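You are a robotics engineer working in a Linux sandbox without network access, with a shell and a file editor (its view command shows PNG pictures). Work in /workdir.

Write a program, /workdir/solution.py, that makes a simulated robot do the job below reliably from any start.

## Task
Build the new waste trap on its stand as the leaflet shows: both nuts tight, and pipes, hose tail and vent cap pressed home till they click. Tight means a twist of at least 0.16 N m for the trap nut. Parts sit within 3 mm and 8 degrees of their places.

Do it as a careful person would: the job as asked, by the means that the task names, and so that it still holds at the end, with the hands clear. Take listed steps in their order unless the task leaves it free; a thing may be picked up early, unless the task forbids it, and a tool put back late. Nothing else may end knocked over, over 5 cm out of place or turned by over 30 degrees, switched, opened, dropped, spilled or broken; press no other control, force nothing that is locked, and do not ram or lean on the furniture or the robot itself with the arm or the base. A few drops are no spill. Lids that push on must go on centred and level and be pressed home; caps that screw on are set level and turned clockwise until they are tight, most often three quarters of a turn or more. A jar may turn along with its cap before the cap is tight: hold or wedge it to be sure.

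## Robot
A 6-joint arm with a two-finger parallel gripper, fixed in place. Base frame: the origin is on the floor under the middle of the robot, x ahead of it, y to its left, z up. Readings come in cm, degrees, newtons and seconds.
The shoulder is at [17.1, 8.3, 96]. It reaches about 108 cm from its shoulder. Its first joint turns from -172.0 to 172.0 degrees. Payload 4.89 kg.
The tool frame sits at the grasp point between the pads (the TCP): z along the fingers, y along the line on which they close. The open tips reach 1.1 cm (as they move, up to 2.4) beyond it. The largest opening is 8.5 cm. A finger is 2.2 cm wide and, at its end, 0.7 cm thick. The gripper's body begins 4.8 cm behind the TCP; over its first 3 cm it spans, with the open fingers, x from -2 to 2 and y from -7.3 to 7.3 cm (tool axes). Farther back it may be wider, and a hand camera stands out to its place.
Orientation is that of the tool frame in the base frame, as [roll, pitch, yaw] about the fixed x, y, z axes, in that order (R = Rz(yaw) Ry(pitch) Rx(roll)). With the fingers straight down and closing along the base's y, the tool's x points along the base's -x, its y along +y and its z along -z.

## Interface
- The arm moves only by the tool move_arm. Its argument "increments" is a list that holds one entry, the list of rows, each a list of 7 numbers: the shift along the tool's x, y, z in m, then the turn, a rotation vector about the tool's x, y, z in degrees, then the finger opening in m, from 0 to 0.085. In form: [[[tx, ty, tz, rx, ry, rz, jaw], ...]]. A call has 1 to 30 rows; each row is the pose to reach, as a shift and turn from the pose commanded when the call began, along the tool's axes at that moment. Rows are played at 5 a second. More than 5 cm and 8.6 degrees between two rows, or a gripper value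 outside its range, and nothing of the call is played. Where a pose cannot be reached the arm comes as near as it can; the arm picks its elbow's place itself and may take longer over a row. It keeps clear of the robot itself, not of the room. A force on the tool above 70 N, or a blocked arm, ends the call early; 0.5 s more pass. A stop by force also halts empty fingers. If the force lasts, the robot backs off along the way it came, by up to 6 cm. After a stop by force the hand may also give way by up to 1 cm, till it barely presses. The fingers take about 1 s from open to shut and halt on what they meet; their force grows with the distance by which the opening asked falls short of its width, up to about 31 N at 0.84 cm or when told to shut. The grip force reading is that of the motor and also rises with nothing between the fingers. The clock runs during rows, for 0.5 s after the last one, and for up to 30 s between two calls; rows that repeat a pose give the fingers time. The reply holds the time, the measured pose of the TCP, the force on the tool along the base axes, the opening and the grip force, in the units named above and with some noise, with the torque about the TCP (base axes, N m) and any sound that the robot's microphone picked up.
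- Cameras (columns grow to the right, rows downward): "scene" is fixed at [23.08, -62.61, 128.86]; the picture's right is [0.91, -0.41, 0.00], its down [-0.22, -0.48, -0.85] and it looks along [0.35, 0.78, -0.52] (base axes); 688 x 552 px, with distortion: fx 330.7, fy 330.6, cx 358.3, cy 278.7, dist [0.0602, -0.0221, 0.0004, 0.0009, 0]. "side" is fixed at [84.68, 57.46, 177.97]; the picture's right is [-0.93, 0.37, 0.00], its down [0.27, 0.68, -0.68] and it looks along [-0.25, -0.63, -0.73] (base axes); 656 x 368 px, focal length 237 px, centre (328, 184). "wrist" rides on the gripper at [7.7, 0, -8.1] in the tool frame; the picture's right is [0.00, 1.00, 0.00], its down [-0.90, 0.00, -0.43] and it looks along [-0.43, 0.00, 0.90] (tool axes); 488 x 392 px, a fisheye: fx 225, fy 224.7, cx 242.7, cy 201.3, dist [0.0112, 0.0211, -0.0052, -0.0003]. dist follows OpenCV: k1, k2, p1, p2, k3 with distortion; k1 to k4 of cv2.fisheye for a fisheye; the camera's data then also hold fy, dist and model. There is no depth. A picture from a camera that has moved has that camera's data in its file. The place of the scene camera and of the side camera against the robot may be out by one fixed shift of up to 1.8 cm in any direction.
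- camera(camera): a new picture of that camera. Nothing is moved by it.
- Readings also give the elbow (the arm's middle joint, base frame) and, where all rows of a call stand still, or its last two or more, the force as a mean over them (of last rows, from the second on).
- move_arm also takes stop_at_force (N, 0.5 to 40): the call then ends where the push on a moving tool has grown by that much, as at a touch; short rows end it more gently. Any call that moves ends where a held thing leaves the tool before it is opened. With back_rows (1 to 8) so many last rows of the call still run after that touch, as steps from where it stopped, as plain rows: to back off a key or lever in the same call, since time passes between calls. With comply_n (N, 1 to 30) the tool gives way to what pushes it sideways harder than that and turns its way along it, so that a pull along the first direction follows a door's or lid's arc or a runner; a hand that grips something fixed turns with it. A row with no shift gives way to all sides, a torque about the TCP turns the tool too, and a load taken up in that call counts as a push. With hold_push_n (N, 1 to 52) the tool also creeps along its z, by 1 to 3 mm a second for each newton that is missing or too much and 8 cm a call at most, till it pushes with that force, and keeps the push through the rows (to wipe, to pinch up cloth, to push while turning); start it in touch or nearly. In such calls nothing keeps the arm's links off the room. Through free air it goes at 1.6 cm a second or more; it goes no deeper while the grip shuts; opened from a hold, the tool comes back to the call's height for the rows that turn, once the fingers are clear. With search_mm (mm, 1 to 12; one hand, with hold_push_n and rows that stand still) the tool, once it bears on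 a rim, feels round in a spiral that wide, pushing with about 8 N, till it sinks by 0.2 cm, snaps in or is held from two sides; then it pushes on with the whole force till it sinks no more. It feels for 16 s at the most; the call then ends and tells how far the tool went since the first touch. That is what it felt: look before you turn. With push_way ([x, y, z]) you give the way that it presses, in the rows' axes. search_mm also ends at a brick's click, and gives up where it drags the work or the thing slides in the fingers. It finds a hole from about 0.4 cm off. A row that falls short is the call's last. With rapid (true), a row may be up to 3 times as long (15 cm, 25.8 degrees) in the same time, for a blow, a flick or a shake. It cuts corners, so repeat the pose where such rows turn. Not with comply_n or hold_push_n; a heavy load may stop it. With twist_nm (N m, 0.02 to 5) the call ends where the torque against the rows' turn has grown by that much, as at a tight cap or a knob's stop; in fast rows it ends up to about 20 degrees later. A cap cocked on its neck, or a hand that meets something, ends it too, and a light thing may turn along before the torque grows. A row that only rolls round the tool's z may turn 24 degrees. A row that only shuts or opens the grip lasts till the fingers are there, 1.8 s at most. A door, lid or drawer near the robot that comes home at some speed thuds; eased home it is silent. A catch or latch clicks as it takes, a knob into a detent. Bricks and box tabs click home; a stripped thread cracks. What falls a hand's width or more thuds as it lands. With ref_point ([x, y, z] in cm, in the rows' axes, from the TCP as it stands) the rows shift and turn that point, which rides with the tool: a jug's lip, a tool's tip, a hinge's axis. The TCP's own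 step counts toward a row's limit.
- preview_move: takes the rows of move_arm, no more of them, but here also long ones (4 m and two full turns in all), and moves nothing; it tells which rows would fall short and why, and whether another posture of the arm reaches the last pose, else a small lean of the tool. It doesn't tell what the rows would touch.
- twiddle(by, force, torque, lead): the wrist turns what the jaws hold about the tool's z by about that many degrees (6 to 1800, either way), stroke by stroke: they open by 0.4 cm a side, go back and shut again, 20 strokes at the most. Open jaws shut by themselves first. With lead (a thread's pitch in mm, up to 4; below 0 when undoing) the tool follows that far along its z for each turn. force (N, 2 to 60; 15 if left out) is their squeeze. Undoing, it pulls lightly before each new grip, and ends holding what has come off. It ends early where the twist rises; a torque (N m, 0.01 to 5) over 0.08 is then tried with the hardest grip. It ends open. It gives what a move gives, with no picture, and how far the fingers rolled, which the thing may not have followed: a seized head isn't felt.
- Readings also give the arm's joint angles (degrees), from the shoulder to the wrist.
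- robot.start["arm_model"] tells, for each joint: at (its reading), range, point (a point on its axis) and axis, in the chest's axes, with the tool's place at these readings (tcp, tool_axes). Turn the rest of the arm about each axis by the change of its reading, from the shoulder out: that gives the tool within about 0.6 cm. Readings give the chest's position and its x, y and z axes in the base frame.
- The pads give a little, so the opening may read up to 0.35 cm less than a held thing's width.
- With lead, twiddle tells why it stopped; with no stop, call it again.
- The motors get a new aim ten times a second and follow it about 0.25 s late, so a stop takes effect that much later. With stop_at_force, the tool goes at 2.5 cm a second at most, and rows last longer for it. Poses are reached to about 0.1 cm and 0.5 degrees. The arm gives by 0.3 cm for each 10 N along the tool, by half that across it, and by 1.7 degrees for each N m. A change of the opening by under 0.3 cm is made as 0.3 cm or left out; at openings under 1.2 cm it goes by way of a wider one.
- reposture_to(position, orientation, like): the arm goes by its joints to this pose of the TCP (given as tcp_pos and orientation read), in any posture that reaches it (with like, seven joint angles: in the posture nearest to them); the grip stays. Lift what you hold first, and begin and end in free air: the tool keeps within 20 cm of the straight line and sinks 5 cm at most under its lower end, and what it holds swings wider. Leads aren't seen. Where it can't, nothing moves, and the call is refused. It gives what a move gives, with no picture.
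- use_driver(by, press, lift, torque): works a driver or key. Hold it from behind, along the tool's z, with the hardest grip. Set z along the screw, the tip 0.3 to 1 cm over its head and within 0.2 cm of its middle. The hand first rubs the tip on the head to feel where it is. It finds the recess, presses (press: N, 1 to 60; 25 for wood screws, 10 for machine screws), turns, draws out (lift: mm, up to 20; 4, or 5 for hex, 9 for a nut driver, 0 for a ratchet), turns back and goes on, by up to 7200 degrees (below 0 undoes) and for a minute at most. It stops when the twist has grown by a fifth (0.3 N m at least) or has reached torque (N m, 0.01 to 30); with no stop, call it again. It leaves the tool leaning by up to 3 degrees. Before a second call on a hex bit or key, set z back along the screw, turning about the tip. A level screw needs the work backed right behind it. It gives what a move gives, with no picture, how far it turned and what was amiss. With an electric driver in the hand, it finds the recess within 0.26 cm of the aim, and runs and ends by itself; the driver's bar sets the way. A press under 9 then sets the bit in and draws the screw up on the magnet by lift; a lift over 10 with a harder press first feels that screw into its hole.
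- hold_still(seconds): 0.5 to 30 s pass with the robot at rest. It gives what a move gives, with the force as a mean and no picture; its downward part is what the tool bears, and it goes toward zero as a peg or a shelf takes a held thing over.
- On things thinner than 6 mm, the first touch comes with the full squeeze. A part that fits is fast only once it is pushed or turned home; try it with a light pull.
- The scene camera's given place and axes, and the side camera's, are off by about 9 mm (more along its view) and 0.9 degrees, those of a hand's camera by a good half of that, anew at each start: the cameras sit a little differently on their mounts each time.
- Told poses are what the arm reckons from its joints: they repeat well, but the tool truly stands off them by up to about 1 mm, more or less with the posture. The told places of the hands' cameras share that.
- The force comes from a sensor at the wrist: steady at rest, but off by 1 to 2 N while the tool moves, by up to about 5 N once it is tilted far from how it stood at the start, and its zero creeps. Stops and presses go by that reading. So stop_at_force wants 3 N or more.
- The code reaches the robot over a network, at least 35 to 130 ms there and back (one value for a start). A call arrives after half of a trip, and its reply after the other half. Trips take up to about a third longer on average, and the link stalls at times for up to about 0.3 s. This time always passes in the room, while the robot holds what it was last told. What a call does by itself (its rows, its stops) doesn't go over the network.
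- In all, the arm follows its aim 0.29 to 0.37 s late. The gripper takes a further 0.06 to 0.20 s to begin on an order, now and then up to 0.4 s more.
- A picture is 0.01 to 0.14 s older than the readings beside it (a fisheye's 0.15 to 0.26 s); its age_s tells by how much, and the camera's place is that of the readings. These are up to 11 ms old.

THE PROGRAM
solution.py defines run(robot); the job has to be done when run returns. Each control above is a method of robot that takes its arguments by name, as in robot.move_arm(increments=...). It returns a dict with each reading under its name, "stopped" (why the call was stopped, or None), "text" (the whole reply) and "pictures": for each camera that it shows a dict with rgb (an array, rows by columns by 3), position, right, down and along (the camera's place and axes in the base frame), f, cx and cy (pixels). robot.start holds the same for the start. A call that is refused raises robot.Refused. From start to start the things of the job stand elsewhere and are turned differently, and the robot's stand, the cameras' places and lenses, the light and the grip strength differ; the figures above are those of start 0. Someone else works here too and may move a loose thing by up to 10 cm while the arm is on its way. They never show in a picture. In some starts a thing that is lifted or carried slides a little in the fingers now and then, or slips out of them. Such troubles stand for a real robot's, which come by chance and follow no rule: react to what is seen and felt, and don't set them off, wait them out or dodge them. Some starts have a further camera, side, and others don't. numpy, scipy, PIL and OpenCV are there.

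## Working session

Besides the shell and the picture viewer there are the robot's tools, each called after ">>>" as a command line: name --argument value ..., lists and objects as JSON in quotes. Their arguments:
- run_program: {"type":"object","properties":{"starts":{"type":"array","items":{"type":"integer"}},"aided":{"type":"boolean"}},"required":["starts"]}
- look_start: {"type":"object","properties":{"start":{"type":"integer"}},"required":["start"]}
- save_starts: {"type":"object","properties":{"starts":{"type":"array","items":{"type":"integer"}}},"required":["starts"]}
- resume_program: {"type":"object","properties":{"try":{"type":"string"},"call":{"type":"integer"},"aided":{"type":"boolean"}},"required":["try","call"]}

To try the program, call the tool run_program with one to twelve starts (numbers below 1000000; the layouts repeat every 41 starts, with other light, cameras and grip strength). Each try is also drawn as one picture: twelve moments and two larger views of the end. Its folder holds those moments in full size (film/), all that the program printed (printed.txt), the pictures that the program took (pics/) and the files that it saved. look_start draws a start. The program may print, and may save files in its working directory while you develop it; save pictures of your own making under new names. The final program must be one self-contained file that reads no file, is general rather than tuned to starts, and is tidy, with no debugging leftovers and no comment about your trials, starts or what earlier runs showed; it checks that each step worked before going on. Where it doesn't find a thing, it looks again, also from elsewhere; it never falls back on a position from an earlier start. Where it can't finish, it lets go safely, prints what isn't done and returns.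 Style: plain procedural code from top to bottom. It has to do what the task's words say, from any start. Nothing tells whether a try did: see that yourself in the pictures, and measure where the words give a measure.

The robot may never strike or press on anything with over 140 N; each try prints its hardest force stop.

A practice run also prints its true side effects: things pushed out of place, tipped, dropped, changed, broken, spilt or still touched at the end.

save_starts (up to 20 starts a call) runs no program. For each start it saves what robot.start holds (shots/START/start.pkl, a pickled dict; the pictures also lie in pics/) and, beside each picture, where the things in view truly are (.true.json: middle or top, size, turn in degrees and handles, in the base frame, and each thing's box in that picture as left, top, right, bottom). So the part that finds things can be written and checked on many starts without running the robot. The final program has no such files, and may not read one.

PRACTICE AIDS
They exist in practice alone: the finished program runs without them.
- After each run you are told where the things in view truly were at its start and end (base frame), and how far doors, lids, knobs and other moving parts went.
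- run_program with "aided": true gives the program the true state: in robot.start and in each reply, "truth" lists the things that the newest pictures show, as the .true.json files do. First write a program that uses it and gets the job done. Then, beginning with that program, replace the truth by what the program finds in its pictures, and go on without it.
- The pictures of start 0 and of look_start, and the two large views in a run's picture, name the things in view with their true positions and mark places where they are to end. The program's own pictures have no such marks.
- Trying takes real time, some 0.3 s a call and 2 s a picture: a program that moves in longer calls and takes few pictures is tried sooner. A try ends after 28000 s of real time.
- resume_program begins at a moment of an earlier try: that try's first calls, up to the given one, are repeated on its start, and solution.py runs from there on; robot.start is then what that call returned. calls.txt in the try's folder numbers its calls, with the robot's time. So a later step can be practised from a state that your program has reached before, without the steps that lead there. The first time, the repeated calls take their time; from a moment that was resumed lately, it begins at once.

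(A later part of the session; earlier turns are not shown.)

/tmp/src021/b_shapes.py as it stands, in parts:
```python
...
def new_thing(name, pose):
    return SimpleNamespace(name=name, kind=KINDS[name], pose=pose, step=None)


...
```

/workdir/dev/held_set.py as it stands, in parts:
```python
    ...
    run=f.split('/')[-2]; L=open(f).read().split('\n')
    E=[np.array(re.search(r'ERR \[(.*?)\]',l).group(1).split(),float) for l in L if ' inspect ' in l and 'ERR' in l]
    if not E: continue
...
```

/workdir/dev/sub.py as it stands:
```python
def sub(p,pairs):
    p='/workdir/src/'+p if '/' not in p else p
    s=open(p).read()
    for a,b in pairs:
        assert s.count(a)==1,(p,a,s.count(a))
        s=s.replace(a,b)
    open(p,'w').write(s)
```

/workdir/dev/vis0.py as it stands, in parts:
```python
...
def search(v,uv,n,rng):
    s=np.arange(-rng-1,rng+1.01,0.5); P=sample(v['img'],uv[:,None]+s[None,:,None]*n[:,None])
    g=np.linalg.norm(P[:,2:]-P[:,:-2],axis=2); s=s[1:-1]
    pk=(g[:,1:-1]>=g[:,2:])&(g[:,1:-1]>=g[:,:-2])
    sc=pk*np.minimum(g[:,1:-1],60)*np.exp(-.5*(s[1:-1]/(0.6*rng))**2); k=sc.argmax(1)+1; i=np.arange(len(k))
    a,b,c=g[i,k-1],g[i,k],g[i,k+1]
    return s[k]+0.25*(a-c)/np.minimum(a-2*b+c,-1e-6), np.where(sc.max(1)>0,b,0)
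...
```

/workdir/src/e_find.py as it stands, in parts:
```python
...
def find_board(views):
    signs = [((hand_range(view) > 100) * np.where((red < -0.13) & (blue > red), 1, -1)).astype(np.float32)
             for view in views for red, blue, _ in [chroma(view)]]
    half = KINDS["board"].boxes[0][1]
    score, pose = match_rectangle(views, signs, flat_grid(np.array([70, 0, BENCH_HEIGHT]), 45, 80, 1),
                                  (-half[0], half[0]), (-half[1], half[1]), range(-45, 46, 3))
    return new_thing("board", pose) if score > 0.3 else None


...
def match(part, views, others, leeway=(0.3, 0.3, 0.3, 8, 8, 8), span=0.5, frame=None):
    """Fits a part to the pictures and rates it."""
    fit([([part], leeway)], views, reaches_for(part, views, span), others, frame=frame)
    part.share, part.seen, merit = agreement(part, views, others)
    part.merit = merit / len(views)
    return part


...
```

View /tmp/o.png

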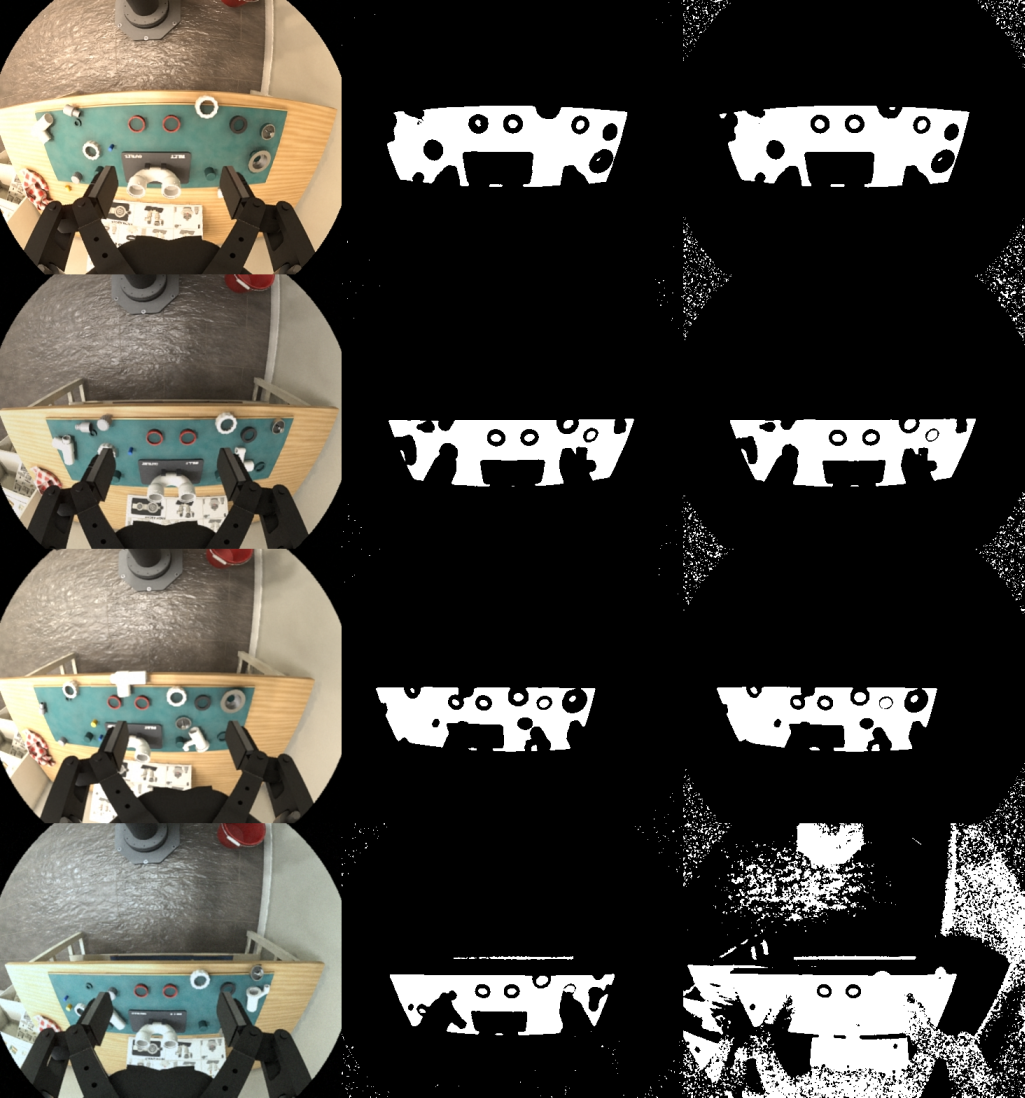

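```bash
cd /workdir && python3 - <<'E'
exec(open('/workdir/dev/sub.py').read())
sub('e_find.py',[("""new_thing("board", pose) if score > 0.3 else None""","""new_thing("board", pose) if score > 0.38 - 0.04 * len(views) else None""")])
import re,glob
rows=[]
for f in sorted(glob.glob('/workdir/runs/0[12][0189]_*/log.txt')):
    run=f.split('/')[-2]
    if run[:3] not in('018','019','020','021'): continue
    for l in open(f):
        m=re.match(r'\s*(\d+) v(\d+) (review|refound) (.+?) \[(.*?)\] tilt (\S+) sh (\S+) n (\S+) m (\S+) ?(.*)',l)
        if m:
            e=re.search(r'ERR \[(.*?)\]',m[10]); err=max(abs(float(x)) for x in e[1].split()) if e else 99
            rows.append((float(m[7])+float(m[9])/250,run,m[1],m[3],m[4],float(m[7]),float(m[9]),m[8],err,m[5]))
rows.sort()
print(len(rows))
for r in rows:
    if 0.5<r[0]<0.86 or (r[0]>=0.86 and r[8]>0.7): print('%.2f'%r[0],*r[1:])
E
```

```text
1730
0.50 020_start14 1188 refound hose tail 0.5 1.0 134 0.15 118.25 -11.98  75.37
0.51 020_start14 1188 review hose tail 0.5 2.0 135 0.15 118.25 -11.99  75.39
0.51 019_start28 165 review gasket 0.51 -0.0 98 0.65 73.07 34.53 75.85
0.51 020_start14 2465 refound gasket 0.51 -0.0 165 40.56 115.26 -10.92  75.8 
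0.51 020_start14 3507 refound strainer 0.51 0.0 160 38.05 120.65  -4.83  75.88
0.51 021_start27 2461 refound strainer 0.51 0.0 127 90.06 100.63 -48.66  75.32
0.51 020_start14 3303 review vent cap 0.52 -2.0 171 48.72 124.42  -6.47  75.38
0.51 020_start14 1360 refound hose tail 0.51 1.0 141 0.21 118.31 -12.01  75.38
0.51 020_start14 2260 refound hose tail 0.51 1.0 147 0.2 118.3  -11.99  75.33
0.51 021_start27 2219 review gasket 0.51 1.0 135 41.43  86.37 -47.27  76.5 
0.52 020_start14 1379 refound hose tail 0.5 4.0 137 0.14 118.24 -12.01  75.38
0.52 020_start14 1379 review hose tail 0.5 4.0 137 0.14 118.24 -12.    75.38
0.52 020_start14 1923 refound hose tail 0.5 4.0 135 0.12 118.22 -12.04  75.38
0.52 021_start22 2072 review gasket 0.52 -1.0 192 64.88  81.07 -57.08  76.97
0.52 020_start14 1360 review hose tail 0.51 2.0 134 0.33 118.43 -11.99  75.29
0.52 020_start14 2732 refound vent cap 0.44 20.0 137 42.72 118.42  -7.07  75.56
0.52 020_start14 3473 review vent cap 0.44 20.0 133 42.54 118.24  -7.03  75.57
0.52 020_start14 3602 refound vent cap 0.52 0.0 169 40.51 116.21  -7.95  76.71
0.52 020_start14 4123 refound strainer 0.52 -0.0 203 40.15 122.75  -4.76  78.11
0.52 020_start14 953 review hose tail 0.52 0.0 160 1.89 116.21 -12.58  77.28
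0.52 021_start22 2283 review gasket 0.52 0.0 168 65.62 102.86 -57.82  75.24
0.52 021_start27 1942 review gasket 0.52 -0.0 158 47.6  80.2  -48.22  75.42
0.52 020_start14 1870 refound hose tail 0.51 3.0 135 0.23 118.33 -12.    75.32
0.52 020_start14 1870 review hose tail 0.51 3.0 135 0.24 118.34 -12.    75.3 
0.52 020_start14 2095 review hose tail 0.47 13.0 142 0.16 118.26 -11.98  75.38
0.52 020_start14 4329 refound hose tail 0.51 3.0 141 0.12 118.2  -12.01  75.38
0.52 020_start14 1506 refound hose tail 0.52 1.0 135 0.25 118.35 -11.99  75.31
0.52 020_start14 1616 refound hose tail 0.5 6.0 136 0.12 118.2  -12.02  75.38
0.52 021_start27 1546 refound gasket 0.52 1.0 193 41.81  85.99 -49.82  76.33
0.53 020_start14 1743 review vent cap 0.47 14.0 137 42.66 118.36  -7.05  75.89
0.53 020_start14 3268 review hose tail 0.53 -1.0 125 0.43 117.67 -12.14  75.65
0.53 020_start39 1247 review bowl 0.53 -1.0 101 1.13 67.77 52.53 77.49
0.53 020_start14 1940 review vent cap 0.44 22.0 130 42.64 118.34  -7.1   75.67
0.53 020_start14 2222 refound hose tail 0.52 2.0 157 0.13 118.23 -12.01  75.38
0.53 020_start14 3894 refound hose tail 0.52 2.0 141 0.16 118.26 -12.01  75.38
0.53 020_start14 3894 review hose tail 0.52 2.0 135 0.24 118.34 -12.    75.31
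0.53 021_start22 1959 review gasket 0.54 -3.0 110 62.71  81.47 -54.91  76.69
0.53 020_start14 1923 review hose tail 0.51 5.0 135 0.13 118.23 -12.03  75.38
0.53 020_start14 2621 refound hose tail 0.51 5.0 140 0.12 118.22 -12.01  75.38
0.53 020_start14 1743 refound hose tail 0.52 3.0 140 0.36 118.46 -11.98  75.24
0.53 020_start14 1889 review hose tail 0.52 3.0 141 0.17 118.27 -12.02  75.37
0.53 020_start14 3377 refound vent cap 0.44 23.0 136 42.39 118.09  -7.08  75.93
0.53 021_start22 1391 review gasket 0.52 3.0 158 60.77  80.37 -52.97  76.23
0.54 020_start14 4406 refound hose tail 0.52 4.0 141 0.15 118.25 -12.01  75.4 
0.54 021_start22 2661 review gasket 0.54 -1.0 109 61.65  82.39 -53.85  76.32
0.54 020_start14 3911 refound hose tail 0.53 2.0 135 0.25 118.35 -11.98  75.29
0.54 020_start14 3911 review hose tail 0.53 2.0 135 0.25 118.35 -11.98  75.3 
0.54 020_start14 1506 review hose tail 0.54 0.0 140 0.16 118.26 -12.    75.38
0.54 020_start14 2437 refound strainer 0.54 0.0 200 37.51 119.6  -10.31  75.76
0.54 020_start14 2581 review vent cap 0.54 0.0 169 40.36 116.06  -8.14  76.79
0.54 020_start14 2772 refound vent cap 0.54 0.0 169 40.4 116.1   -7.94  76.79
0.54 020_start14 3473 refound strainer 0.54 -0.0 202 40.02 122.62  -4.79  78.04
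0.54 020_start14 3946 review gasket 0.54 0.0 109 44.0 118.7   -9.15  74.99
0.54 020_start14 3358 refound hose tail 0.53 3.0 136 0.26 118.36 -12.    75.31
0.54 020_start14 3358 review hose tail 0.53 3.0 136 0.26 118.36 -12.    75.31
0.54 020_start14 3423 review hose tail 0.53 3.0 141 0.18 118.28 -12.    75.38
0.54 020_start14 4085 refound hose tail 0.53 3.0 135 0.22 118.32 -11.99  75.35
0.54 020_start14 4085 review hose tail 0.53 3.0 136 0.22 118.32 -11.99  75.35
0.54 020_start14 1451 review hose tail 0.52 6.0 136 0.16 118.26 -12.01  75.38
0.54 020_start14 1906 review hose tail 0.54 1.0 135 0.25 118.35 -12.    75.35
0.54 020_start14 2465 review gasket 0.54 1.0 164 45.13 119.83 -12.58  74.38
0.54 020_start14 2480 review hose tail 0.5 11.0 125 0.75 118.85 -12.19  75.17
0.54 020_start14 4366 review hose tail 0.54 1.0 146 0.16 118.26 -11.97  75.37
0.55 020_start14 1434 refound hose tail 0.53 4.0 135 0.26 118.36 -12.    75.29
0.55 020_start14 1434 review hose tail 0.53 4.0 135 0.26 118.36 -12.01  75.29
0.55 020_start14 1787 review vent cap 0.45 24.0 130 42.5 118.2   -7.09  75.83
0.55 020_start14 1889 refound hose tail 0.53 4.0 141 0.17 118.27 -12.02  75.38
0.55 020_start14 3929 refound hose tail 0.53 4.0 135 0.2 118.3  -11.99  75.37
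0.55 020_start14 3981 review hose tail 0.53 4.0 135 0.2 118.3  -12.    75.36
0.55 021_start27 2461 refound bowl 0.53 4.0 250 90.47  89.61 -49.87  77.24
0.55 020_start14 1743 review hose tail 0.54 2.0 131 0.4 118.5  -11.97  75.22
0.55 020_start14 2522 review gasket 0.54 2.0 188 37.71 112.41 -11.24  76.76
0.55 020_start39 1318 refound strainer 0.52 7.0 164 86.07 102.28 -42.07  76.19
0.55 021_start22 1686 refound gasket 0.52 7.0 152 61.89  81.55 -54.09  76.49
0.55 021_start22 2604 refound strainer 0.54 2.0 207 85.06  88.79 -55.66  76.96
0.55 020_start14 1167 review vent cap 0.55 0.0 169 40.18 115.88  -8.12  76.9 
0.55 020_start14 2480 refound strainer 0.55 0.0 204 37.27 119.27 -10.07  75.58
0.55 020_start14 2772 review vent cap 0.55 0.0 169 40.23 115.93  -8.01  76.93
0.55 020_start14 3377 review vent cap 0.45 25.0 131 42.39 118.09  -7.09  75.95
0.55 020_start14 3602 refound hose tail 0.53 5.0 147 0.15 118.25 -11.98  75.38
0.55 020_start30 397 refound inlet pipe 0.51 10.0 273 4.5 74.3  21.   79.36
0.55 020_start14 1654 refound hose tail 0.52 8.0 136 0.14 118.24 -12.02  75.38
0.55 020_start14 1766 refound hose tail 0.52 8.0 140 0.12 118.21 -12.01  75.38
0.55 020_start14 3254 refound vent cap 0.46 23.0 125 41.82 117.52  -9.92  75.7 
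0.55 020_start14 3473 refound vent cap 0.54 3.0 169 40.65 116.35  -7.84  76.15
0.55 020_start14 3946 review hose tail 0.52 8.0 121 0.27 118.37 -12.    75.29
0.55 021_start17 448 review inlet pipe 0.5 13.0 270 0.09 79.51 20.59 79.31
0.55 020_start14 3602 review hose tail 0.53 6.0 141 0.21 118.31 -11.97  75.34
0.55 021_start22 2060 refound bowl 0.51 11.0 298 90.96  97.16 -55.56  78.14
0.55 021_start22 2504 refound strainer 0.53 6.0 211 88.88 101.77 -59.48  76.12
0.55 021_start27 2620 refound bowl 0.51 11.0 166 92.37  98.97 -51.77  76.39
0.56 020_start14 1597 refound hose tail 0.54 4.0 141 0.29 118.39 -12.    75.31
0.56 020_start14 2581 refound vent cap 0.5 14.0 127 42.62 118.32  -7.13  75.42
0.56 020_start14 3303 refound hose tail 0.52 9.0 76 0.14 118.24 -12.01  75.38
0.56 020_start14 3423 refound hose tail 0.54 4.0 141 0.18 118.28 -12.    75.38
0.56 020_start14 3981 refound hose tail 0.54 4.0 136 0.21 118.31 -12.    75.37
0.56 020_start14 4015 refound hose tail 0.52 9.0 135 0.19 118.29 -11.99  75.34
0.56 020_start14 4406 review hose tail 0.54 4.0 141 0.16 118.26 -12.01  75.39
0.56 020_start14 4448 review vent cap 0.46 24.0 126 42.49 118.19  -7.14  75.86
0.56 020_start39 1333 review strainer 0.56 -1.0 149 86.21 102.19 -42.21  76.67
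0.56 020_start14 1654 review hose tail 0.53 7.0 139 0.15 118.25 -12.01  75.38
0.56 020_start14 1906 refound hose tail 0.55 2.0 135 0.25 118.35 -12.    75.35
0.56 020_start14 3694 review hose tail 0.49 17.0 142 0.16 118.26 -12.01  75.38
0.56 020_start14 4366 refound hose tail 0.55 2.0 147 0.15 118.25 -11.97  75.38
0.56 019_start12 766 review check valve 0.56 0.0 60 1.01  67.63 -34.79  74.85
0.56 020_start14 1451 refound hose tail 0.54 5.0 142 0.14 118.24 -12.01  75.38
0.56 020_start14 1597 review hose tail 0.54 5.0 133 0.49 118.59 -11.97  75.16
0.56 020_start14 2581 refound strainer 0.54 5.0 168 38.33 120.93  -5.08  76.79
0.56 020_start14 2732 review vent cap 0.56 0.0 169 40.39 116.09  -8.1   76.78
0.56 020_start14 3929 review hose tail 0.54 5.0 139 0.15 118.25 -11.99  75.38
0.56 020_start14 4448 refound vent cap 0.56 0.0 169 40.34 116.04  -8.08  76.84
0.56 021_start22 2416 refound strainer 0.56 0.0 202 85.11  88.63 -55.71  77.47
0.56 020_start14 3268 refound hose tail 0.55 3.0 170 0.66 117.54 -11.34  75.78
0.56 020_start14 1692 review hose tail 0.54 6.0 147 0.2 118.3  -12.    75.38
0.56 020_start14 2260 review vent cap 0.56 1.0 169 40.74 116.44  -7.8   76.53
0.56 020_start14 2465 review strainer 0.52 11.0 252 38.38 120.98  -8.    76.95
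0.56 020_start14 3876 refound hose tail 0.54 6.0 141 0.18 118.28 -12.02  75.38
0.56 021_start22 1078 refound gasket 0.56 1.0 190 15.46 68.99 -6.96 77.24
0.57 020_start14 2008 review hose tail 0.55 4.0 136 0.25 118.35 -12.    75.33
0.57 020_start14 2581 review hose tail 0.53 9.0 140 0.17 118.27 -12.03  75.38
0.57 020_start14 2752 refound hose tail 0.55 4.0 146 0.15 118.25 -11.99  75.38
0.57 020_start14 2752 review hose tail 0.55 4.0 146 0.16 118.26 -11.99  75.38
0.57 020_start14 3318 refound hose tail 0.55 4.0 146 0.2 118.3  -12.01  75.38
0.57 020_start14 3525 review vent cap 0.55 4.0 169 40.87 116.57  -7.82  75.85
0.57 020_start14 3964 refound hose tail 0.55 4.0 142 0.2 118.3  -12.    75.38
0.57 020_start14 3964 review hose tail 0.55 4.0 142 0.2 118.3  -12.    75.38
0.57 020_start14 1616 review hose tail 0.54 7.0 136 0.02 118.1  -12.02  75.49
0.57 020_start14 1721 refound hose tail 0.54 7.0 139 0.12 118.06 -12.01  75.38
0.57 020_start14 3876 review hose tail 0.54 7.0 145 0.18 118.28 -12.02  75.38
0.57 020_start14 999 refound hose tail 0.54 7.0 141 0.14 118.24 -11.99  75.42
0.57 020_start14 999 review hose tail 0.54 7.0 141 0.14 118.24 -11.99  75.42
0.57 020_start15 167 review gasket 0.54 7.0 80 0.1 73.15 34.6  76.43
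0.57 020_start14 1766 refound vent cap 0.47 25.0 126 42.36 118.06  -7.09  75.91
0.57 020_start14 1787 refound vent cap 0.47 25.0 130 42.46 118.16  -7.1   75.84
0.57 020_start14 2289 refound gasket 0.57 0.0 63 46.18 119.28  -9.43  74.78
0.57 020_start14 2621 review vent cap 0.47 25.0 129 42.36 118.06  -7.11  75.87
0.57 020_start14 3813 refound vent cap 0.57 0.0 169 40.48 116.18  -7.98  76.63
0.57 021_start22 1821 review gasket 0.57 0.0 191 60.37  85.03 -52.57  75.1 
0.57 021_start22 1870 review strainer 0.57 0.0 228 85.97  88.04 -56.57  77.1 
0.57 021_start22 2456 refound strainer 0.57 0.0 203 85.13  88.54 -55.73  77.36
0.57 020_start14 1226 refound hose tail 0.55 5.0 135 0.26 118.36 -11.97  75.33
0.57 020_start14 1226 review hose tail 0.55 5.0 135 0.26 118.36 -11.97  75.32
0.57 020_start14 1808 review hose tail 0.55 5.0 136 0.26 118.36 -12.01  75.32
0.57 020_start14 2008 refound hose tail 0.55 5.0 136 0.25 118.35 -12.    75.33
0.57 020_start14 3098 refound hose tail 0.55 5.0 141 0.18 118.28 -12.01  75.38
0.57 020_start14 3098 review hose tail 0.55 5.0 147 0.16 118.26 -12.01  75.38
0.57 020_start14 3453 review hose tail 0.55 5.0 136 0.27 118.37 -11.98  75.33
0.57 020_start14 3525 refound hose tail 0.55 5.0 147 0.18 118.28 -12.02  75.38
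0.57 020_start14 3525 review hose tail 0.55 5.0 147 0.18 118.28 -12.02  75.38
0.57 020_start14 3998 refound hose tail 0.55 5.0 142 0.21 118.31 -12.01  75.38
0.57 021_start22 1391 refound bowl 0.55 5.0 343 93.81  98.86 -58.41  76.21
0.57 020_start14 2450 refound hose tail 0.56 3.0 178 0.51 118.61 -12.22  75.04
0.57 020_start14 2480 refound hose tail 0.54 8.0 144 0.91 119.01 -12.16  75.  
0.57 020_start14 4015 review hose tail 0.54 8.0 141 0.18 118.28 -12.    75.38
0.57 020_start14 4104 review hose tail 0.54 8.0 134 0.23 118.33 -12.    75.32
0.57 020_start14 3856 refound vent cap 0.47 26.0 128 42.46 118.16  -7.05  75.68
0.57 021_start22 2060 refound strainer 0.57 1.0 205 85.1  88.6  -55.7   77.26
0.57 021_start27 2176 refound strainer 0.57 1.0 116 56.15  77.74 -14.75  77.55
0.57 020_start14 2522 review hose tail 0.55 6.0 133 0.19 118.29 -12.02  75.38
0.57 020_start14 2542 refound hose tail 0.55 6.0 120 0.17 118.27 -12.    75.38
0.57 020_start14 3340 refound hose tail 0.55 6.0 142 0.15 118.25 -11.99  75.38
0.57 020_start14 3340 review hose tail 0.55 6.0 142 0.15 118.25 -11.99  75.38
0.57 020_start14 3453 refound hose tail 0.55 6.0 135 0.27 118.37 -11.98  75.33
0.57 020_start14 4068 review hose tail 0.55 6.0 141 0.17 118.27 -12.01  75.39
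0.58 020_start14 1246 review hose tail 0.54 9.0 139 0.17 118.27 -12.01  75.37
0.58 020_start14 1303 review hose tail 0.55 7.0 142 0.19 118.29 -12.02  75.38
0.58 020_start14 1852 refound hose tail 0.55 7.0 136 0.23 118.33 -12.01  75.36
0.58 020_start14 2450 review strainer 0.55 7.0 253 37.26 118.63 -10.06  76.37
0.58 020_start14 3856 review hose tail 0.55 7.0 147 0.14 118.24 -11.99  75.38
0.58 020_start14 1072 refound vent cap 0.58 0.0 169 40.35 116.05  -7.98  76.82
0.58 020_start14 1072 review vent cap 0.58 0.0 169 40.23 115.93  -8.03  76.89
0.58 020_start14 2244 refound vent cap 0.58 0.0 169 40.57 116.27  -7.96  76.62
0.58 020_start14 2522 refound vent cap 0.58 0.0 169 40.37 116.07  -8.06  76.83
0.58 020_start14 2600 refound vent cap 0.48 25.0 126 42.27 117.97  -6.9   75.79
0.58 020_start14 2732 review strainer 0.58 0.0 231 39.75 122.35  -5.04  79.14
0.58 020_start14 2752 refound vent cap 0.58 0.0 169 40.27 115.97  -8.08  76.87
0.58 020_start14 2752 review vent cap 0.48 25.0 131 42.53 118.23  -7.06  75.65
0.58 020_start14 3098 refound vent cap 0.58 0.0 169 40.46 116.16  -8.    76.79
0.58 020_start14 3525 refound vent cap 0.58 0.0 169 40.43 116.13  -8.1   76.77
0.58 020_start14 999 refound vent cap 0.58 0.0 169 40.45 116.15  -8.05  76.75
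0.58 020_start14 1563 refound hose tail 0.56 5.0 134 0.29 118.39 -11.98  75.29
0.58 020_start14 1563 review hose tail 0.56 5.0 134 0.29 118.39 -11.98  75.29
0.58 020_start14 2465 refound strainer 0.54 10.0 245 38.36 120.96  -8.    76.97
0.58 020_start14 4329 refound strainer 0.54 10.0 181 38.39 120.99  -4.98  76.78
0.58 020_start14 2260 refound vent cap 0.57 3.0 169 40.82 116.52  -7.78  76.51
0.58 020_start14 1264 review hose tail 0.55 8.0 136 0.27 118.37 -12.02  75.31
0.58 020_start14 4387 refound hose tail 0.55 8.0 147 0.19 118.29 -12.02  75.38
0.58 020_start14 1167 refound hose tail 0.56 6.0 147 0.14 118.24 -12.01  75.38
0.58 020_start14 1303 refound hose tail 0.56 6.0 141 0.22 118.32 -12.02  75.36
0.58 020_start14 1940 review hose tail 0.56 6.0 141 0.27 118.37 -12.01  75.28
0.58 020_start14 2542 review hose tail 0.56 6.0 120 0.18 118.28 -11.99  75.38
0.58 020_start14 3128 review hose tail 0.56 6.0 130 0.15 118.25 -12.01  75.41
< truncated lines 194-360 >
... 75.38
0.63 021_start17 299 refound vent cap 0.62 3.0 239 22.2 75.61 -8.8  78.04
0.63 021_start27 2314 review gasket 0.6 8.0 275 106.48 63.26 41.48 76.2 
0.63 020_start14 2522 refound hose tail 0.59 11.0 148 0.19 118.29 -12.03  75.38
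0.63 021_start22 1910 refound gasket 0.59 11.0 181 62.78  81.57 -54.98  76.5 
0.64 020_start14 3507 review hose tail 0.6 9.0 132 0.17 118.27 -12.    75.38
0.64 020_start14 3546 refound hose tail 0.6 9.0 127 0.22 118.32 -11.98  75.38
0.64 020_start14 3546 review hose tail 0.6 9.0 124 0.22 118.32 -11.98  75.38
0.64 021_start25 119 refound vent cap 0.62 4.0 101 32.73 73.8  -5.27 76.75
0.64 020_start14 2480 review strainer 0.57 17.0 255 38.22 120.82  -8.1   76.87
0.64 020_start14 1397 review hose tail 0.61 7.0 134 0.23 118.33 -11.96  75.34
0.64 020_start14 2706 refound hose tail 0.59 12.0 121 0.22 118.32 -12.    75.32
0.64 021_start22 1821 refound strainer 0.61 7.0 163 85.87  92.31 -56.47  76.22
0.64 021_start27 2012 review gasket 0.61 7.0 188 106.59 63.08 41.59 75.95
0.64 020_start14 1024 review hose tail 0.6 10.0 119 0.28 118.38 -11.97  75.33
0.64 020_start14 2719 refound hose tail 0.6 10.0 127 0.15 118.25 -12.    75.38
0.64 020_start14 2809 review hose tail 0.6 10.0 130 0.22 118.32 -11.98  75.38
0.64 020_start14 3507 review strainer 0.64 0.0 235 39.84 122.44  -5.02  79.05
0.64 020_start14 4576 review hose tail 0.6 10.0 120 0.2 118.3  -12.    75.34
0.64 021_start22 1184 refound gasket 0.6 10.0 154 62.74  81.57 -54.94  76.5 
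0.64 021_start22 1440 refound gasket 0.6 10.0 152 62.54  81.25 -54.74  76.5 
0.64 020_start14 1831 review vent cap 0.53 28.0 126 42.4 118.1   -7.05  75.83
0.64 020_start14 2772 review hose tail 0.61 8.0 134 0.2 118.3  -11.97  75.38
0.64 020_start14 3145 review hose tail 0.59 13.0 128 0.26 118.36 -11.99  75.33
0.64 020_start14 3394 review hose tail 0.61 8.0 135 0.28 118.38 -11.99  75.3 
0.64 020_start14 2706 review hose tail 0.6 11.0 128 0.17 118.27 -12.    75.38
0.64 020_start14 3584 refound hose tail 0.6 11.0 117 0.23 118.33 -11.99  75.33
0.64 021_start22 444 refound gasket 0.62 6.0 292 16.66 74.76 12.36 78.2 
0.64 021_start27 2219 refound strainer 0.6 11.0 244 92.8  84.24 -51.4   76.85
0.65 020_start14 1147 refound hose tail 0.61 9.0 129 0.2 118.3  -11.98  75.38
0.65 020_start14 2674 review hose tail 0.61 9.0 132 0.19 118.29 -12.    75.38
0.65 020_start14 3195 review hose tail 0.6 12.0 126 0.33 118.43 -11.99  75.28
0.65 020_start14 3584 review hose tail 0.6 12.0 117 0.26 118.36 -11.99  75.31
0.65 020_start14 4448 review hose tail 0.6 12.0 145 0.18 118.28 -12.02  75.38
0.65 020_start14 4530 refound hose tail 0.6 12.0 128 0.21 118.31 -11.98  75.38
0.65 020_start14 4530 review hose tail 0.6 12.0 127 0.21 118.31 -11.98  75.38
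0.65 019_start7 883 review vent float 0.63 5.0 108 0.39 69.99 41.57 76.49
0.65 020_start14 2480 refound gasket 0.63 5.0 174 37.9 112.6  -10.86  77.49
0.65 021_start22 1456 review strainer 0.61 10.0 218 84.25  91.59 -54.85  75.42
0.65 021_start22 2150 review gasket 0.61 10.0 279 21.6 67.51 29.4  76.06
0.65 021_start27 1402 review gasket 0.61 10.0 179 106.41 63.16 41.41 76.24
0.65 021_start27 1684 review gasket 0.61 10.0 185 106.7 63.06 41.7  75.96
0.65 020_start14 4448 refound hose tail 0.6 13.0 147 0.18 118.28 -12.02  75.38
0.65 020_start14 4559 review hose tail 0.6 13.0 127 0.19 118.29 -12.02  75.39
0.65 021_start22 1184 refound strainer 0.6 13.0 212 84.54  91.27 -55.14  75.34
0.65 021_start22 2646 refound gasket 0.59 16.0 195 62.12  81.97 -54.32  76.5 
0.65 020_start14 2719 review hose tail 0.61 11.0 127 0.22 118.32 -12.    75.32
0.65 020_start14 4051 refound hose tail 0.61 11.0 141 0.15 118.25 -11.99  75.39
0.65 020_start14 4051 review hose tail 0.61 11.0 141 0.18 118.28 -12.    75.38
0.65 020_start14 4576 refound hose tail 0.61 11.0 120 0.25 118.35 -11.99  75.32
0.66 018_start2 514 review inlet pipe 0.58 19.0 263 0.12 79.72 15.59 79.33
0.66 020_start14 1970 refound vent cap 0.62 9.0 170 42.52 118.22  -7.29  75.67
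0.66 020_start14 2280 review hose tail 0.62 9.0 135 0.18 118.28 -12.01  75.38
0.66 020_start14 2674 refound hose tail 0.62 9.0 133 0.19 118.29 -12.    75.39
0.66 020_start14 4559 refound hose tail 0.6 14.0 128 0.2 118.3  -12.02  75.38
0.66 021_start22 1078 refound strainer 0.64 4.0 84 23.09 77.31  6.31 76.78
0.66 021_start22 1569 review gasket 0.62 9.0 183 21.91 67.51 29.71 76.07
0.66 021_start29 272 review gasket 0.65 2.0 56 0.82 68.31 24.59 75.68
0.66 020_start14 1831 refound vent cap 0.62 10.0 170 42.46 118.16  -7.29  75.97
0.66 020_start14 2450 review hose tail 0.66 0.0 84 1.58 119.68 -12.2   74.6 
0.66 020_start14 2542 review strainer 0.66 0.0 235 39.67 122.27  -5.12  79.24
0.66 021_start22 2124 review gasket 0.62 10.0 176 21.64 67.64 29.44 76.07
0.66 021_start27 1352 review gasket 0.62 10.0 192 106.58 63.13 41.58 76.06
0.66 020_start14 2600 review strainer 0.61 13.0 229 37.78 120.38  -4.84  77.08
0.66 020_start14 3145 refound hose tail 0.61 13.0 130 0.18 118.28 -12.    75.38
0.66 020_start14 4424 review strainer 0.61 13.0 229 38.02 120.62  -5.02  77.17
0.66 020_start14 2465 review hose tail 0.66 1.0 115 0.94 119.04 -12.36  74.74
0.66 020_start14 4470 refound hose tail 0.62 11.0 121 0.33 118.43 -11.99  75.29
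0.66 020_start14 4470 review hose tail 0.62 11.0 121 0.33 118.43 -11.99  75.3 
0.67 018_start2 514 refound inlet pipe 0.59 19.0 263 0.12 79.72 15.59 79.33
0.67 020_start14 3394 review vent cap 0.63 9.0 170 42.62 118.32  -7.34  76.09
0.67 020_start14 1024 refound hose tail 0.62 12.0 121 0.28 118.38 -11.97  75.33
0.67 020_start14 2450 refound gasket 0.64 7.0 95 44.51 119.21 -12.4   74.8 
0.67 020_start14 2844 review hose tail 0.62 12.0 133 0.16 118.26 -12.02  75.38
0.67 020_start30 463 refound inlet pipe 0.57 25.0 273 0.11 74.57 25.61 79.36
0.67 020_start14 3245 review hose tail 0.63 10.0 131 0.2 118.3  -11.99  75.37
0.67 020_start14 3254 refound strainer 0.6 18.0 177 38.8 121.4   -8.15  76.33
0.67 018_start2 514 refound vent cap 0.64 8.0 116 44.04 73.95  5.04 77.59
0.67 020_start30 463 review inlet pipe 0.57 26.0 273 0.11 74.57 25.61 79.36
0.67 020_start14 3119 review hose tail 0.63 11.0 130 0.15 118.25 -12.01  75.41
0.67 021_start27 1373 review gasket 0.63 11.0 280 106.42 63.2  41.42 76.08
0.68 019_start2 399 refound inlet pipe 0.6 19.0 265 0.11 79.71 15.59 79.35
0.68 020_start14 1961 review hose tail 0.63 12.0 131 0.21 118.31 -11.97  75.38
0.68 021_start22 1959 refound strainer 0.62 16.0 215 85.75  91.83 -56.35  76.75
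0.68 020_start14 1167 refound vent cap 0.64 11.0 170 42.59 118.29  -7.32  75.82
0.68 020_start14 3453 review vent cap 0.64 11.0 170 42.5 118.2   -7.27  76.17
0.69 021_start27 1436 refound strainer 0.63 15.0 211 93.8  81.31 -52.4   77.1 
0.69 021_start27 2538 review gasket 0.65 10.0 187 106.5 63.23 41.5  75.76
0.69 021_start27 1546 refound strainer 0.64 13.0 211 91.52  91.12 -50.12  75.45
0.69 019_start2 399 review inlet pipe 0.61 21.0 265 0.11 79.71 15.59 79.35
0.70 020_start30 397 review inlet pipe 0.6 24.0 273 0.15 74.58 25.65 79.36
0.70 020_start14 3318 refound vent cap 0.65 12.0 170 42.71 118.41  -7.33  75.67
0.70 019_start2 818 review hose tail 0.7 0.0 124 0.62  94.17 -30.92  74.88
0.70 019_start2 818 refound hose tail 0.67 8.0 119 0.59  94.39 -30.96  75.03
0.70 020_start14 4550 review hose tail 0.65 13.0 128 0.19 118.29 -12.    75.39
0.70 020_start14 3876 review vent cap 0.66 11.0 170 42.61 118.31  -7.33  75.86
0.71 020_start14 1043 review hose tail 0.65 15.0 128 0.15 118.25 -12.    75.36
0.71 021_start25 1065 review gasket 0.68 8.0 178 31.41 82.94 -6.91 76.72
0.72 019_start28 830 review hose tail 0.68 9.0 110 0.32  99.31 -25.27  75.38
0.72 021_start22 1268 review gasket 0.67 12.0 187 21.72 67.51 29.52 76.03
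0.72 020_start28 488 refound gasket 0.66 15.0 109 0.09 73.12 34.46 76.41
0.72 019_start12 2730 review strainer 0.71 3.0 120 9.07 68.05 24.57 77.11
0.72 021_start27 1833 refound strainer 0.65 18.0 279 92.8  88.49 -51.4   76.22
0.73 019_start12 805 review check valve 0.71 4.0 93 0.11  74.79 -15.14  75.76
0.73 019_start9 458 review hose tail 0.67 14.0 159 0.12  74.9  -42.48  76.39
0.73 019_start12 837 review check valve 0.7 8.0 60 0.26  74.84 -15.02  75.44
0.73 019_start9 691 review check valve 0.7 8.0 60 0.1  83.61 -16.66  76.3 
0.74 021_start22 1857 refound strainer 0.66 19.0 290 86.3  88.58 -56.9   76.44
0.74 019_start28 1426 review strainer 0.65 22.0 172 0.4 74.89 46.38 76.6 
0.74 021_start17 448 refound vent cap 0.71 8.0 80 48.74 79.57 17.74 76.4 
0.74 019_start9 807 review check valve 0.72 6.0 55 14.3 78.85  6.9  90.  
0.75 021_start27 1942 refound strainer 0.67 21.0 295 92.68  88.58 -51.28  76.21
0.76 020_start30 428 refound inlet pipe 0.65 27.0 269 0.04 74.57 25.51 79.36
0.76 021_start27 2289 review gasket 0.7 15.0 189 106.53 63.07 41.53 76.12
0.77 020_start28 1142 review hose tail 0.7 17.0 116 0.41 88.02 21.81 92.29
0.77 018_start2 1446 refound bowl 0.57 50.0 218 0.12  70.72 -35.28  77.57
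0.79 020_start14 2495 review hose tail 0.76 7.0 94 0.14 118.24 -12.04  75.38
0.79 020_start40 2675 review bowl 0.54 62.0 256 0.24 97.1  49.94 76.26
0.79 020_start14 2495 refound gasket 0.72 18.0 178 36.74 111.44 -10.38  76.54
0.79 018_start2 1457 review bowl 0.62 43.0 259 0.16  70.75 -35.35  77.44
0.79 019_start9 982 refound check valve 0.76 8.0 90 0.16  72.66 -28.94  75.54
0.79 020_start40 1450 review bowl 0.55 61.0 254 0.32 97.16 49.94 76.18
0.80 019_start12 715 review check valve 0.76 9.0 64 0.22  93.58 -22.11  74.53
0.80 020_start14 3303 refound strainer 0.73 17.0 171 35.47 117.9   -8.27  76.37
0.80 021_start19 1203 review gasket 0.7 25.0 180 0.12 64.88 31.46 76.11
0.80 020_start40 1364 review bowl 0.55 63.0 256 0.24 97.12 49.91 76.26
0.80 020_start40 1966 refound bowl 0.53 68.0 250 0.34 97.15 49.95 76.16
0.80 020_start40 2644 refound bowl 0.55 63.0 260 0.29 97.11 49.93 76.21
0.80 020_start40 2675 refound bowl 0.55 63.0 256 0.24 97.09 49.94 76.26
0.81 020_start40 2644 review bowl 0.55 64.0 260 0.29 97.12 49.93 76.21
0.81 021_start11 723 review check valve 0.75 14.0 73 0.17 74.91  3.91 76.23
0.81 020_start40 1028 refound bowl 0.55 65.0 257 0.28 97.14 49.93 76.22
0.81 021_start29 781 review check valve 0.75 15.0 73 0.18  84.28 -12.46  76.22
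0.81 020_start36 1065 review check valve 0.76 13.0 74 0.07  80.06 -28.97  76.33
0.81 020_start40 1028 review bowl 0.55 66.0 257 0.29 97.14 49.94 76.21
0.81 020_start40 1437 refound bowl 0.55 66.0 256 0.29 97.11 49.92 76.21
0.81 020_start40 1437 review bowl 0.55 66.0 256 0.29 97.11 49.92 76.21
0.81 020_start40 2620 refound bowl 0.55 66.0 278 0.33 97.12 49.95 76.17
0.82 020_start40 2094 review bowl 0.58 59.0 275 0.12 97.13 49.88 76.45
0.82 020_start40 1364 refound bowl 0.56 64.0 254 0.23 97.12 49.91 76.27
0.82 020_start40 1966 review bowl 0.54 69.0 248 0.35 97.15 49.96 76.15
0.82 021_start17 497 review inlet pipe 0.66 40.0 276 0.1 79.56 20.6  79.31
0.82 020_start40 2026 refound bowl 0.57 63.0 256 0.28 97.1  49.92 76.22
0.82 018_start0 784 review check valve 0.77 13.0 60 0.15  81.   -38.51  76.25
0.82 020_start40 2026 review bowl 0.58 61.0 260 0.29 97.1  49.92 76.21
0.82 021_start18 900 review vent float 0.76 16.0 84 0.06 64.34 -3.09 76.34
0.83 020_start40 2094 refound bowl 0.59 59.0 277 0.11 97.13 49.89 76.42
0.83 020_start40 1384 refound bowl 0.56 67.0 259 0.27 97.11 49.91 76.23
0.83 020_start40 1384 review bowl 0.56 67.0 259 0.28 97.11 49.91 76.22
0.83 020_start40 2620 review bowl 0.56 67.0 278 0.32 97.12 49.95 76.18
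0.83 020_start40 2687 refound bowl 0.56 67.0 252 0.27 97.14 49.93 76.23
0.83 020_start40 2687 review bowl 0.56 67.0 253 0.27 97.14 49.93 76.23
0.83 020_start40 1450 refound bowl 0.59 60.0 263 0.27 97.16 49.94 76.23
0.83 021_start23 664 review check valve 0.77 15.0 74 0.06  68.57 -18.21  76.34
0.83 020_start40 2632 refound bowl 0.58 63.0 254 0.27 97.09 49.94 76.23
0.83 020_start40 2632 review bowl 0.58 63.0 254 0.28 97.1  49.95 76.22
0.83 021_start18 876 review vent float 0.76 18.0 124 0.07 64.33 -3.1  76.34
0.83 018_start2 276 review hose tail 0.8 8.0 69 0.04  81.94 -32.01  76.62
0.83 019_start7 768 review check valve 0.78 13.0 60 0.21  90.   -31.51  76.29
0.83 020_start40 1080 review bowl 0.56 68.0 260 0.27 97.12 49.93 76.23
0.83 020_start40 2507 review bowl 0.57 66.0 256 0.28 97.11 49.93 76.22
0.84 021_start18 799 review vent float 0.76 19.0 82 0.15 90.15  1.84 74.85
0.84 018_start1 812 review check valve 0.78 14.0 60 0.13 65.03  9.93 76.29
0.84 019_start2 639 review check valve 0.78 14.0 60 0.08  64.39 -41.66  76.32
0.84 019_start28 724 review check valve 0.78 14.0 61 0.2 93.39 -8.97 76.2 
0.84 020_start40 2507 refound bowl 0.57 67.0 256 0.28 97.11 49.93 76.22
0.84 020_start40 2595 review bowl 0.57 67.0 255 0.31 97.12 49.95 76.19
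0.84 019_start8 1144 review vent float 0.79 12.0 86 0.2  85.07 -25.31  74.8 
0.84 019_start12 2493 review vent cap 0.76 20.0 125 0.15  81.6  -15.25  76.99
0.84 019_start3 335 review nut 0.66 45.0 240 0.14  89.67 -16.41  75.96
0.84 020_start15 722 review check valve 0.78 15.0 74 0.06  78.11 -24.26  76.34
0.84 021_start25 1034 refound gasket 0.8 10.0 138 31.58 81.95 -7.08 77.2 
0.84 020_start40 1080 refound bowl 0.57 68.0 260 0.26 97.12 49.93 76.24
0.84 019_start40 708 review vent float 0.8 11.0 79 0.14  94.36 -21.49  74.86
0.84 019_start8 1087 review check valve 0.8 11.0 63 0.13  63.77 -29.78  75.61
0.84 020_start28 1444 review vent cap 0.78 16.0 125 0.12  83.03 -13.52  76.48
0.85 020_start40 2013 review bowl 0.57 69.0 263 0.34 97.13 49.94 76.16
0.85 020_start28 846 review hose tail 0.79 14.0 62 0.22  82.19 -14.86  76.38
0.85 019_start7 1052 review vent cap 0.74 27.0 167 0.22 94.84  0.98 75.63
0.85 020_start40 1404 refound bowl 0.58 67.0 259 0.29 97.08 49.95 76.21
0.85 020_start40 1404 review bowl 0.58 67.0 259 0.29 97.08 49.95 76.21
0.85 019_start28 1096 review vent cap 0.78 17.0 120 0.12 96.19 -3.71 76.48
0.85 021_start18 810 review vent float 0.77 20.0 81 0.15 90.12  1.85 74.85
0.85 020_start40 2281 refound bowl 0.58 68.0 251 0.31 97.14 49.95 76.19
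0.85 020_start40 2595 refound bowl 0.58 68.0 255 0.31 97.12 49.94 76.19
0.85 020_start40 2176 refound bowl 0.56 73.0 256 0.18 97.14 49.91 76.32
0.85 020_start40 2176 review bowl 0.56 73.0 253 0.18 97.14 49.91 76.32
0.85 020_start40 2495 refound bowl 0.59 66.0 253 0.28 97.11 49.93 76.22
0.85 020_start40 2495 review bowl 0.59 66.0 253 0.29 97.11 49.94 76.21
0.85 019_start9 923 review check valve 0.81 11.0 69 0.09 75.61  8.72 75.61
0.86 019_start7 822 review hose tail 0.82 9.0 59 0.16  61.47 -13.96  75.72
0.86 020_start40 1424 review bowl 0.58 69.0 272 0.34 97.14 49.95 76.16
0.86 020_start40 1840 review bowl 0.58 69.0 256 0.33 97.16 49.96 76.17
0.86 020_start40 2051 refound bowl 0.58 69.0 257 0.33 97.17 49.97 76.17
0.86 020_start40 2554 review bowl 0.58 69.0 263 0.26 97.14 49.92 76.24
0.88 019_start3 910 refound strainer 0.81 18.0 80 80.53  94.18 -46.53  77.17
0.90 020_start14 2512 review gasket 0.78 30.0 212 37.59 112.29 -10.71  76.5 
0.91 018_start2 1099 refound bowl 0.79 29.0 167 36.17 70.62 -5.27 80.57
1.08 019_start2 818 refound bowl 0.98 24.0 50 45.3  80.69 -14.4   77.92
```

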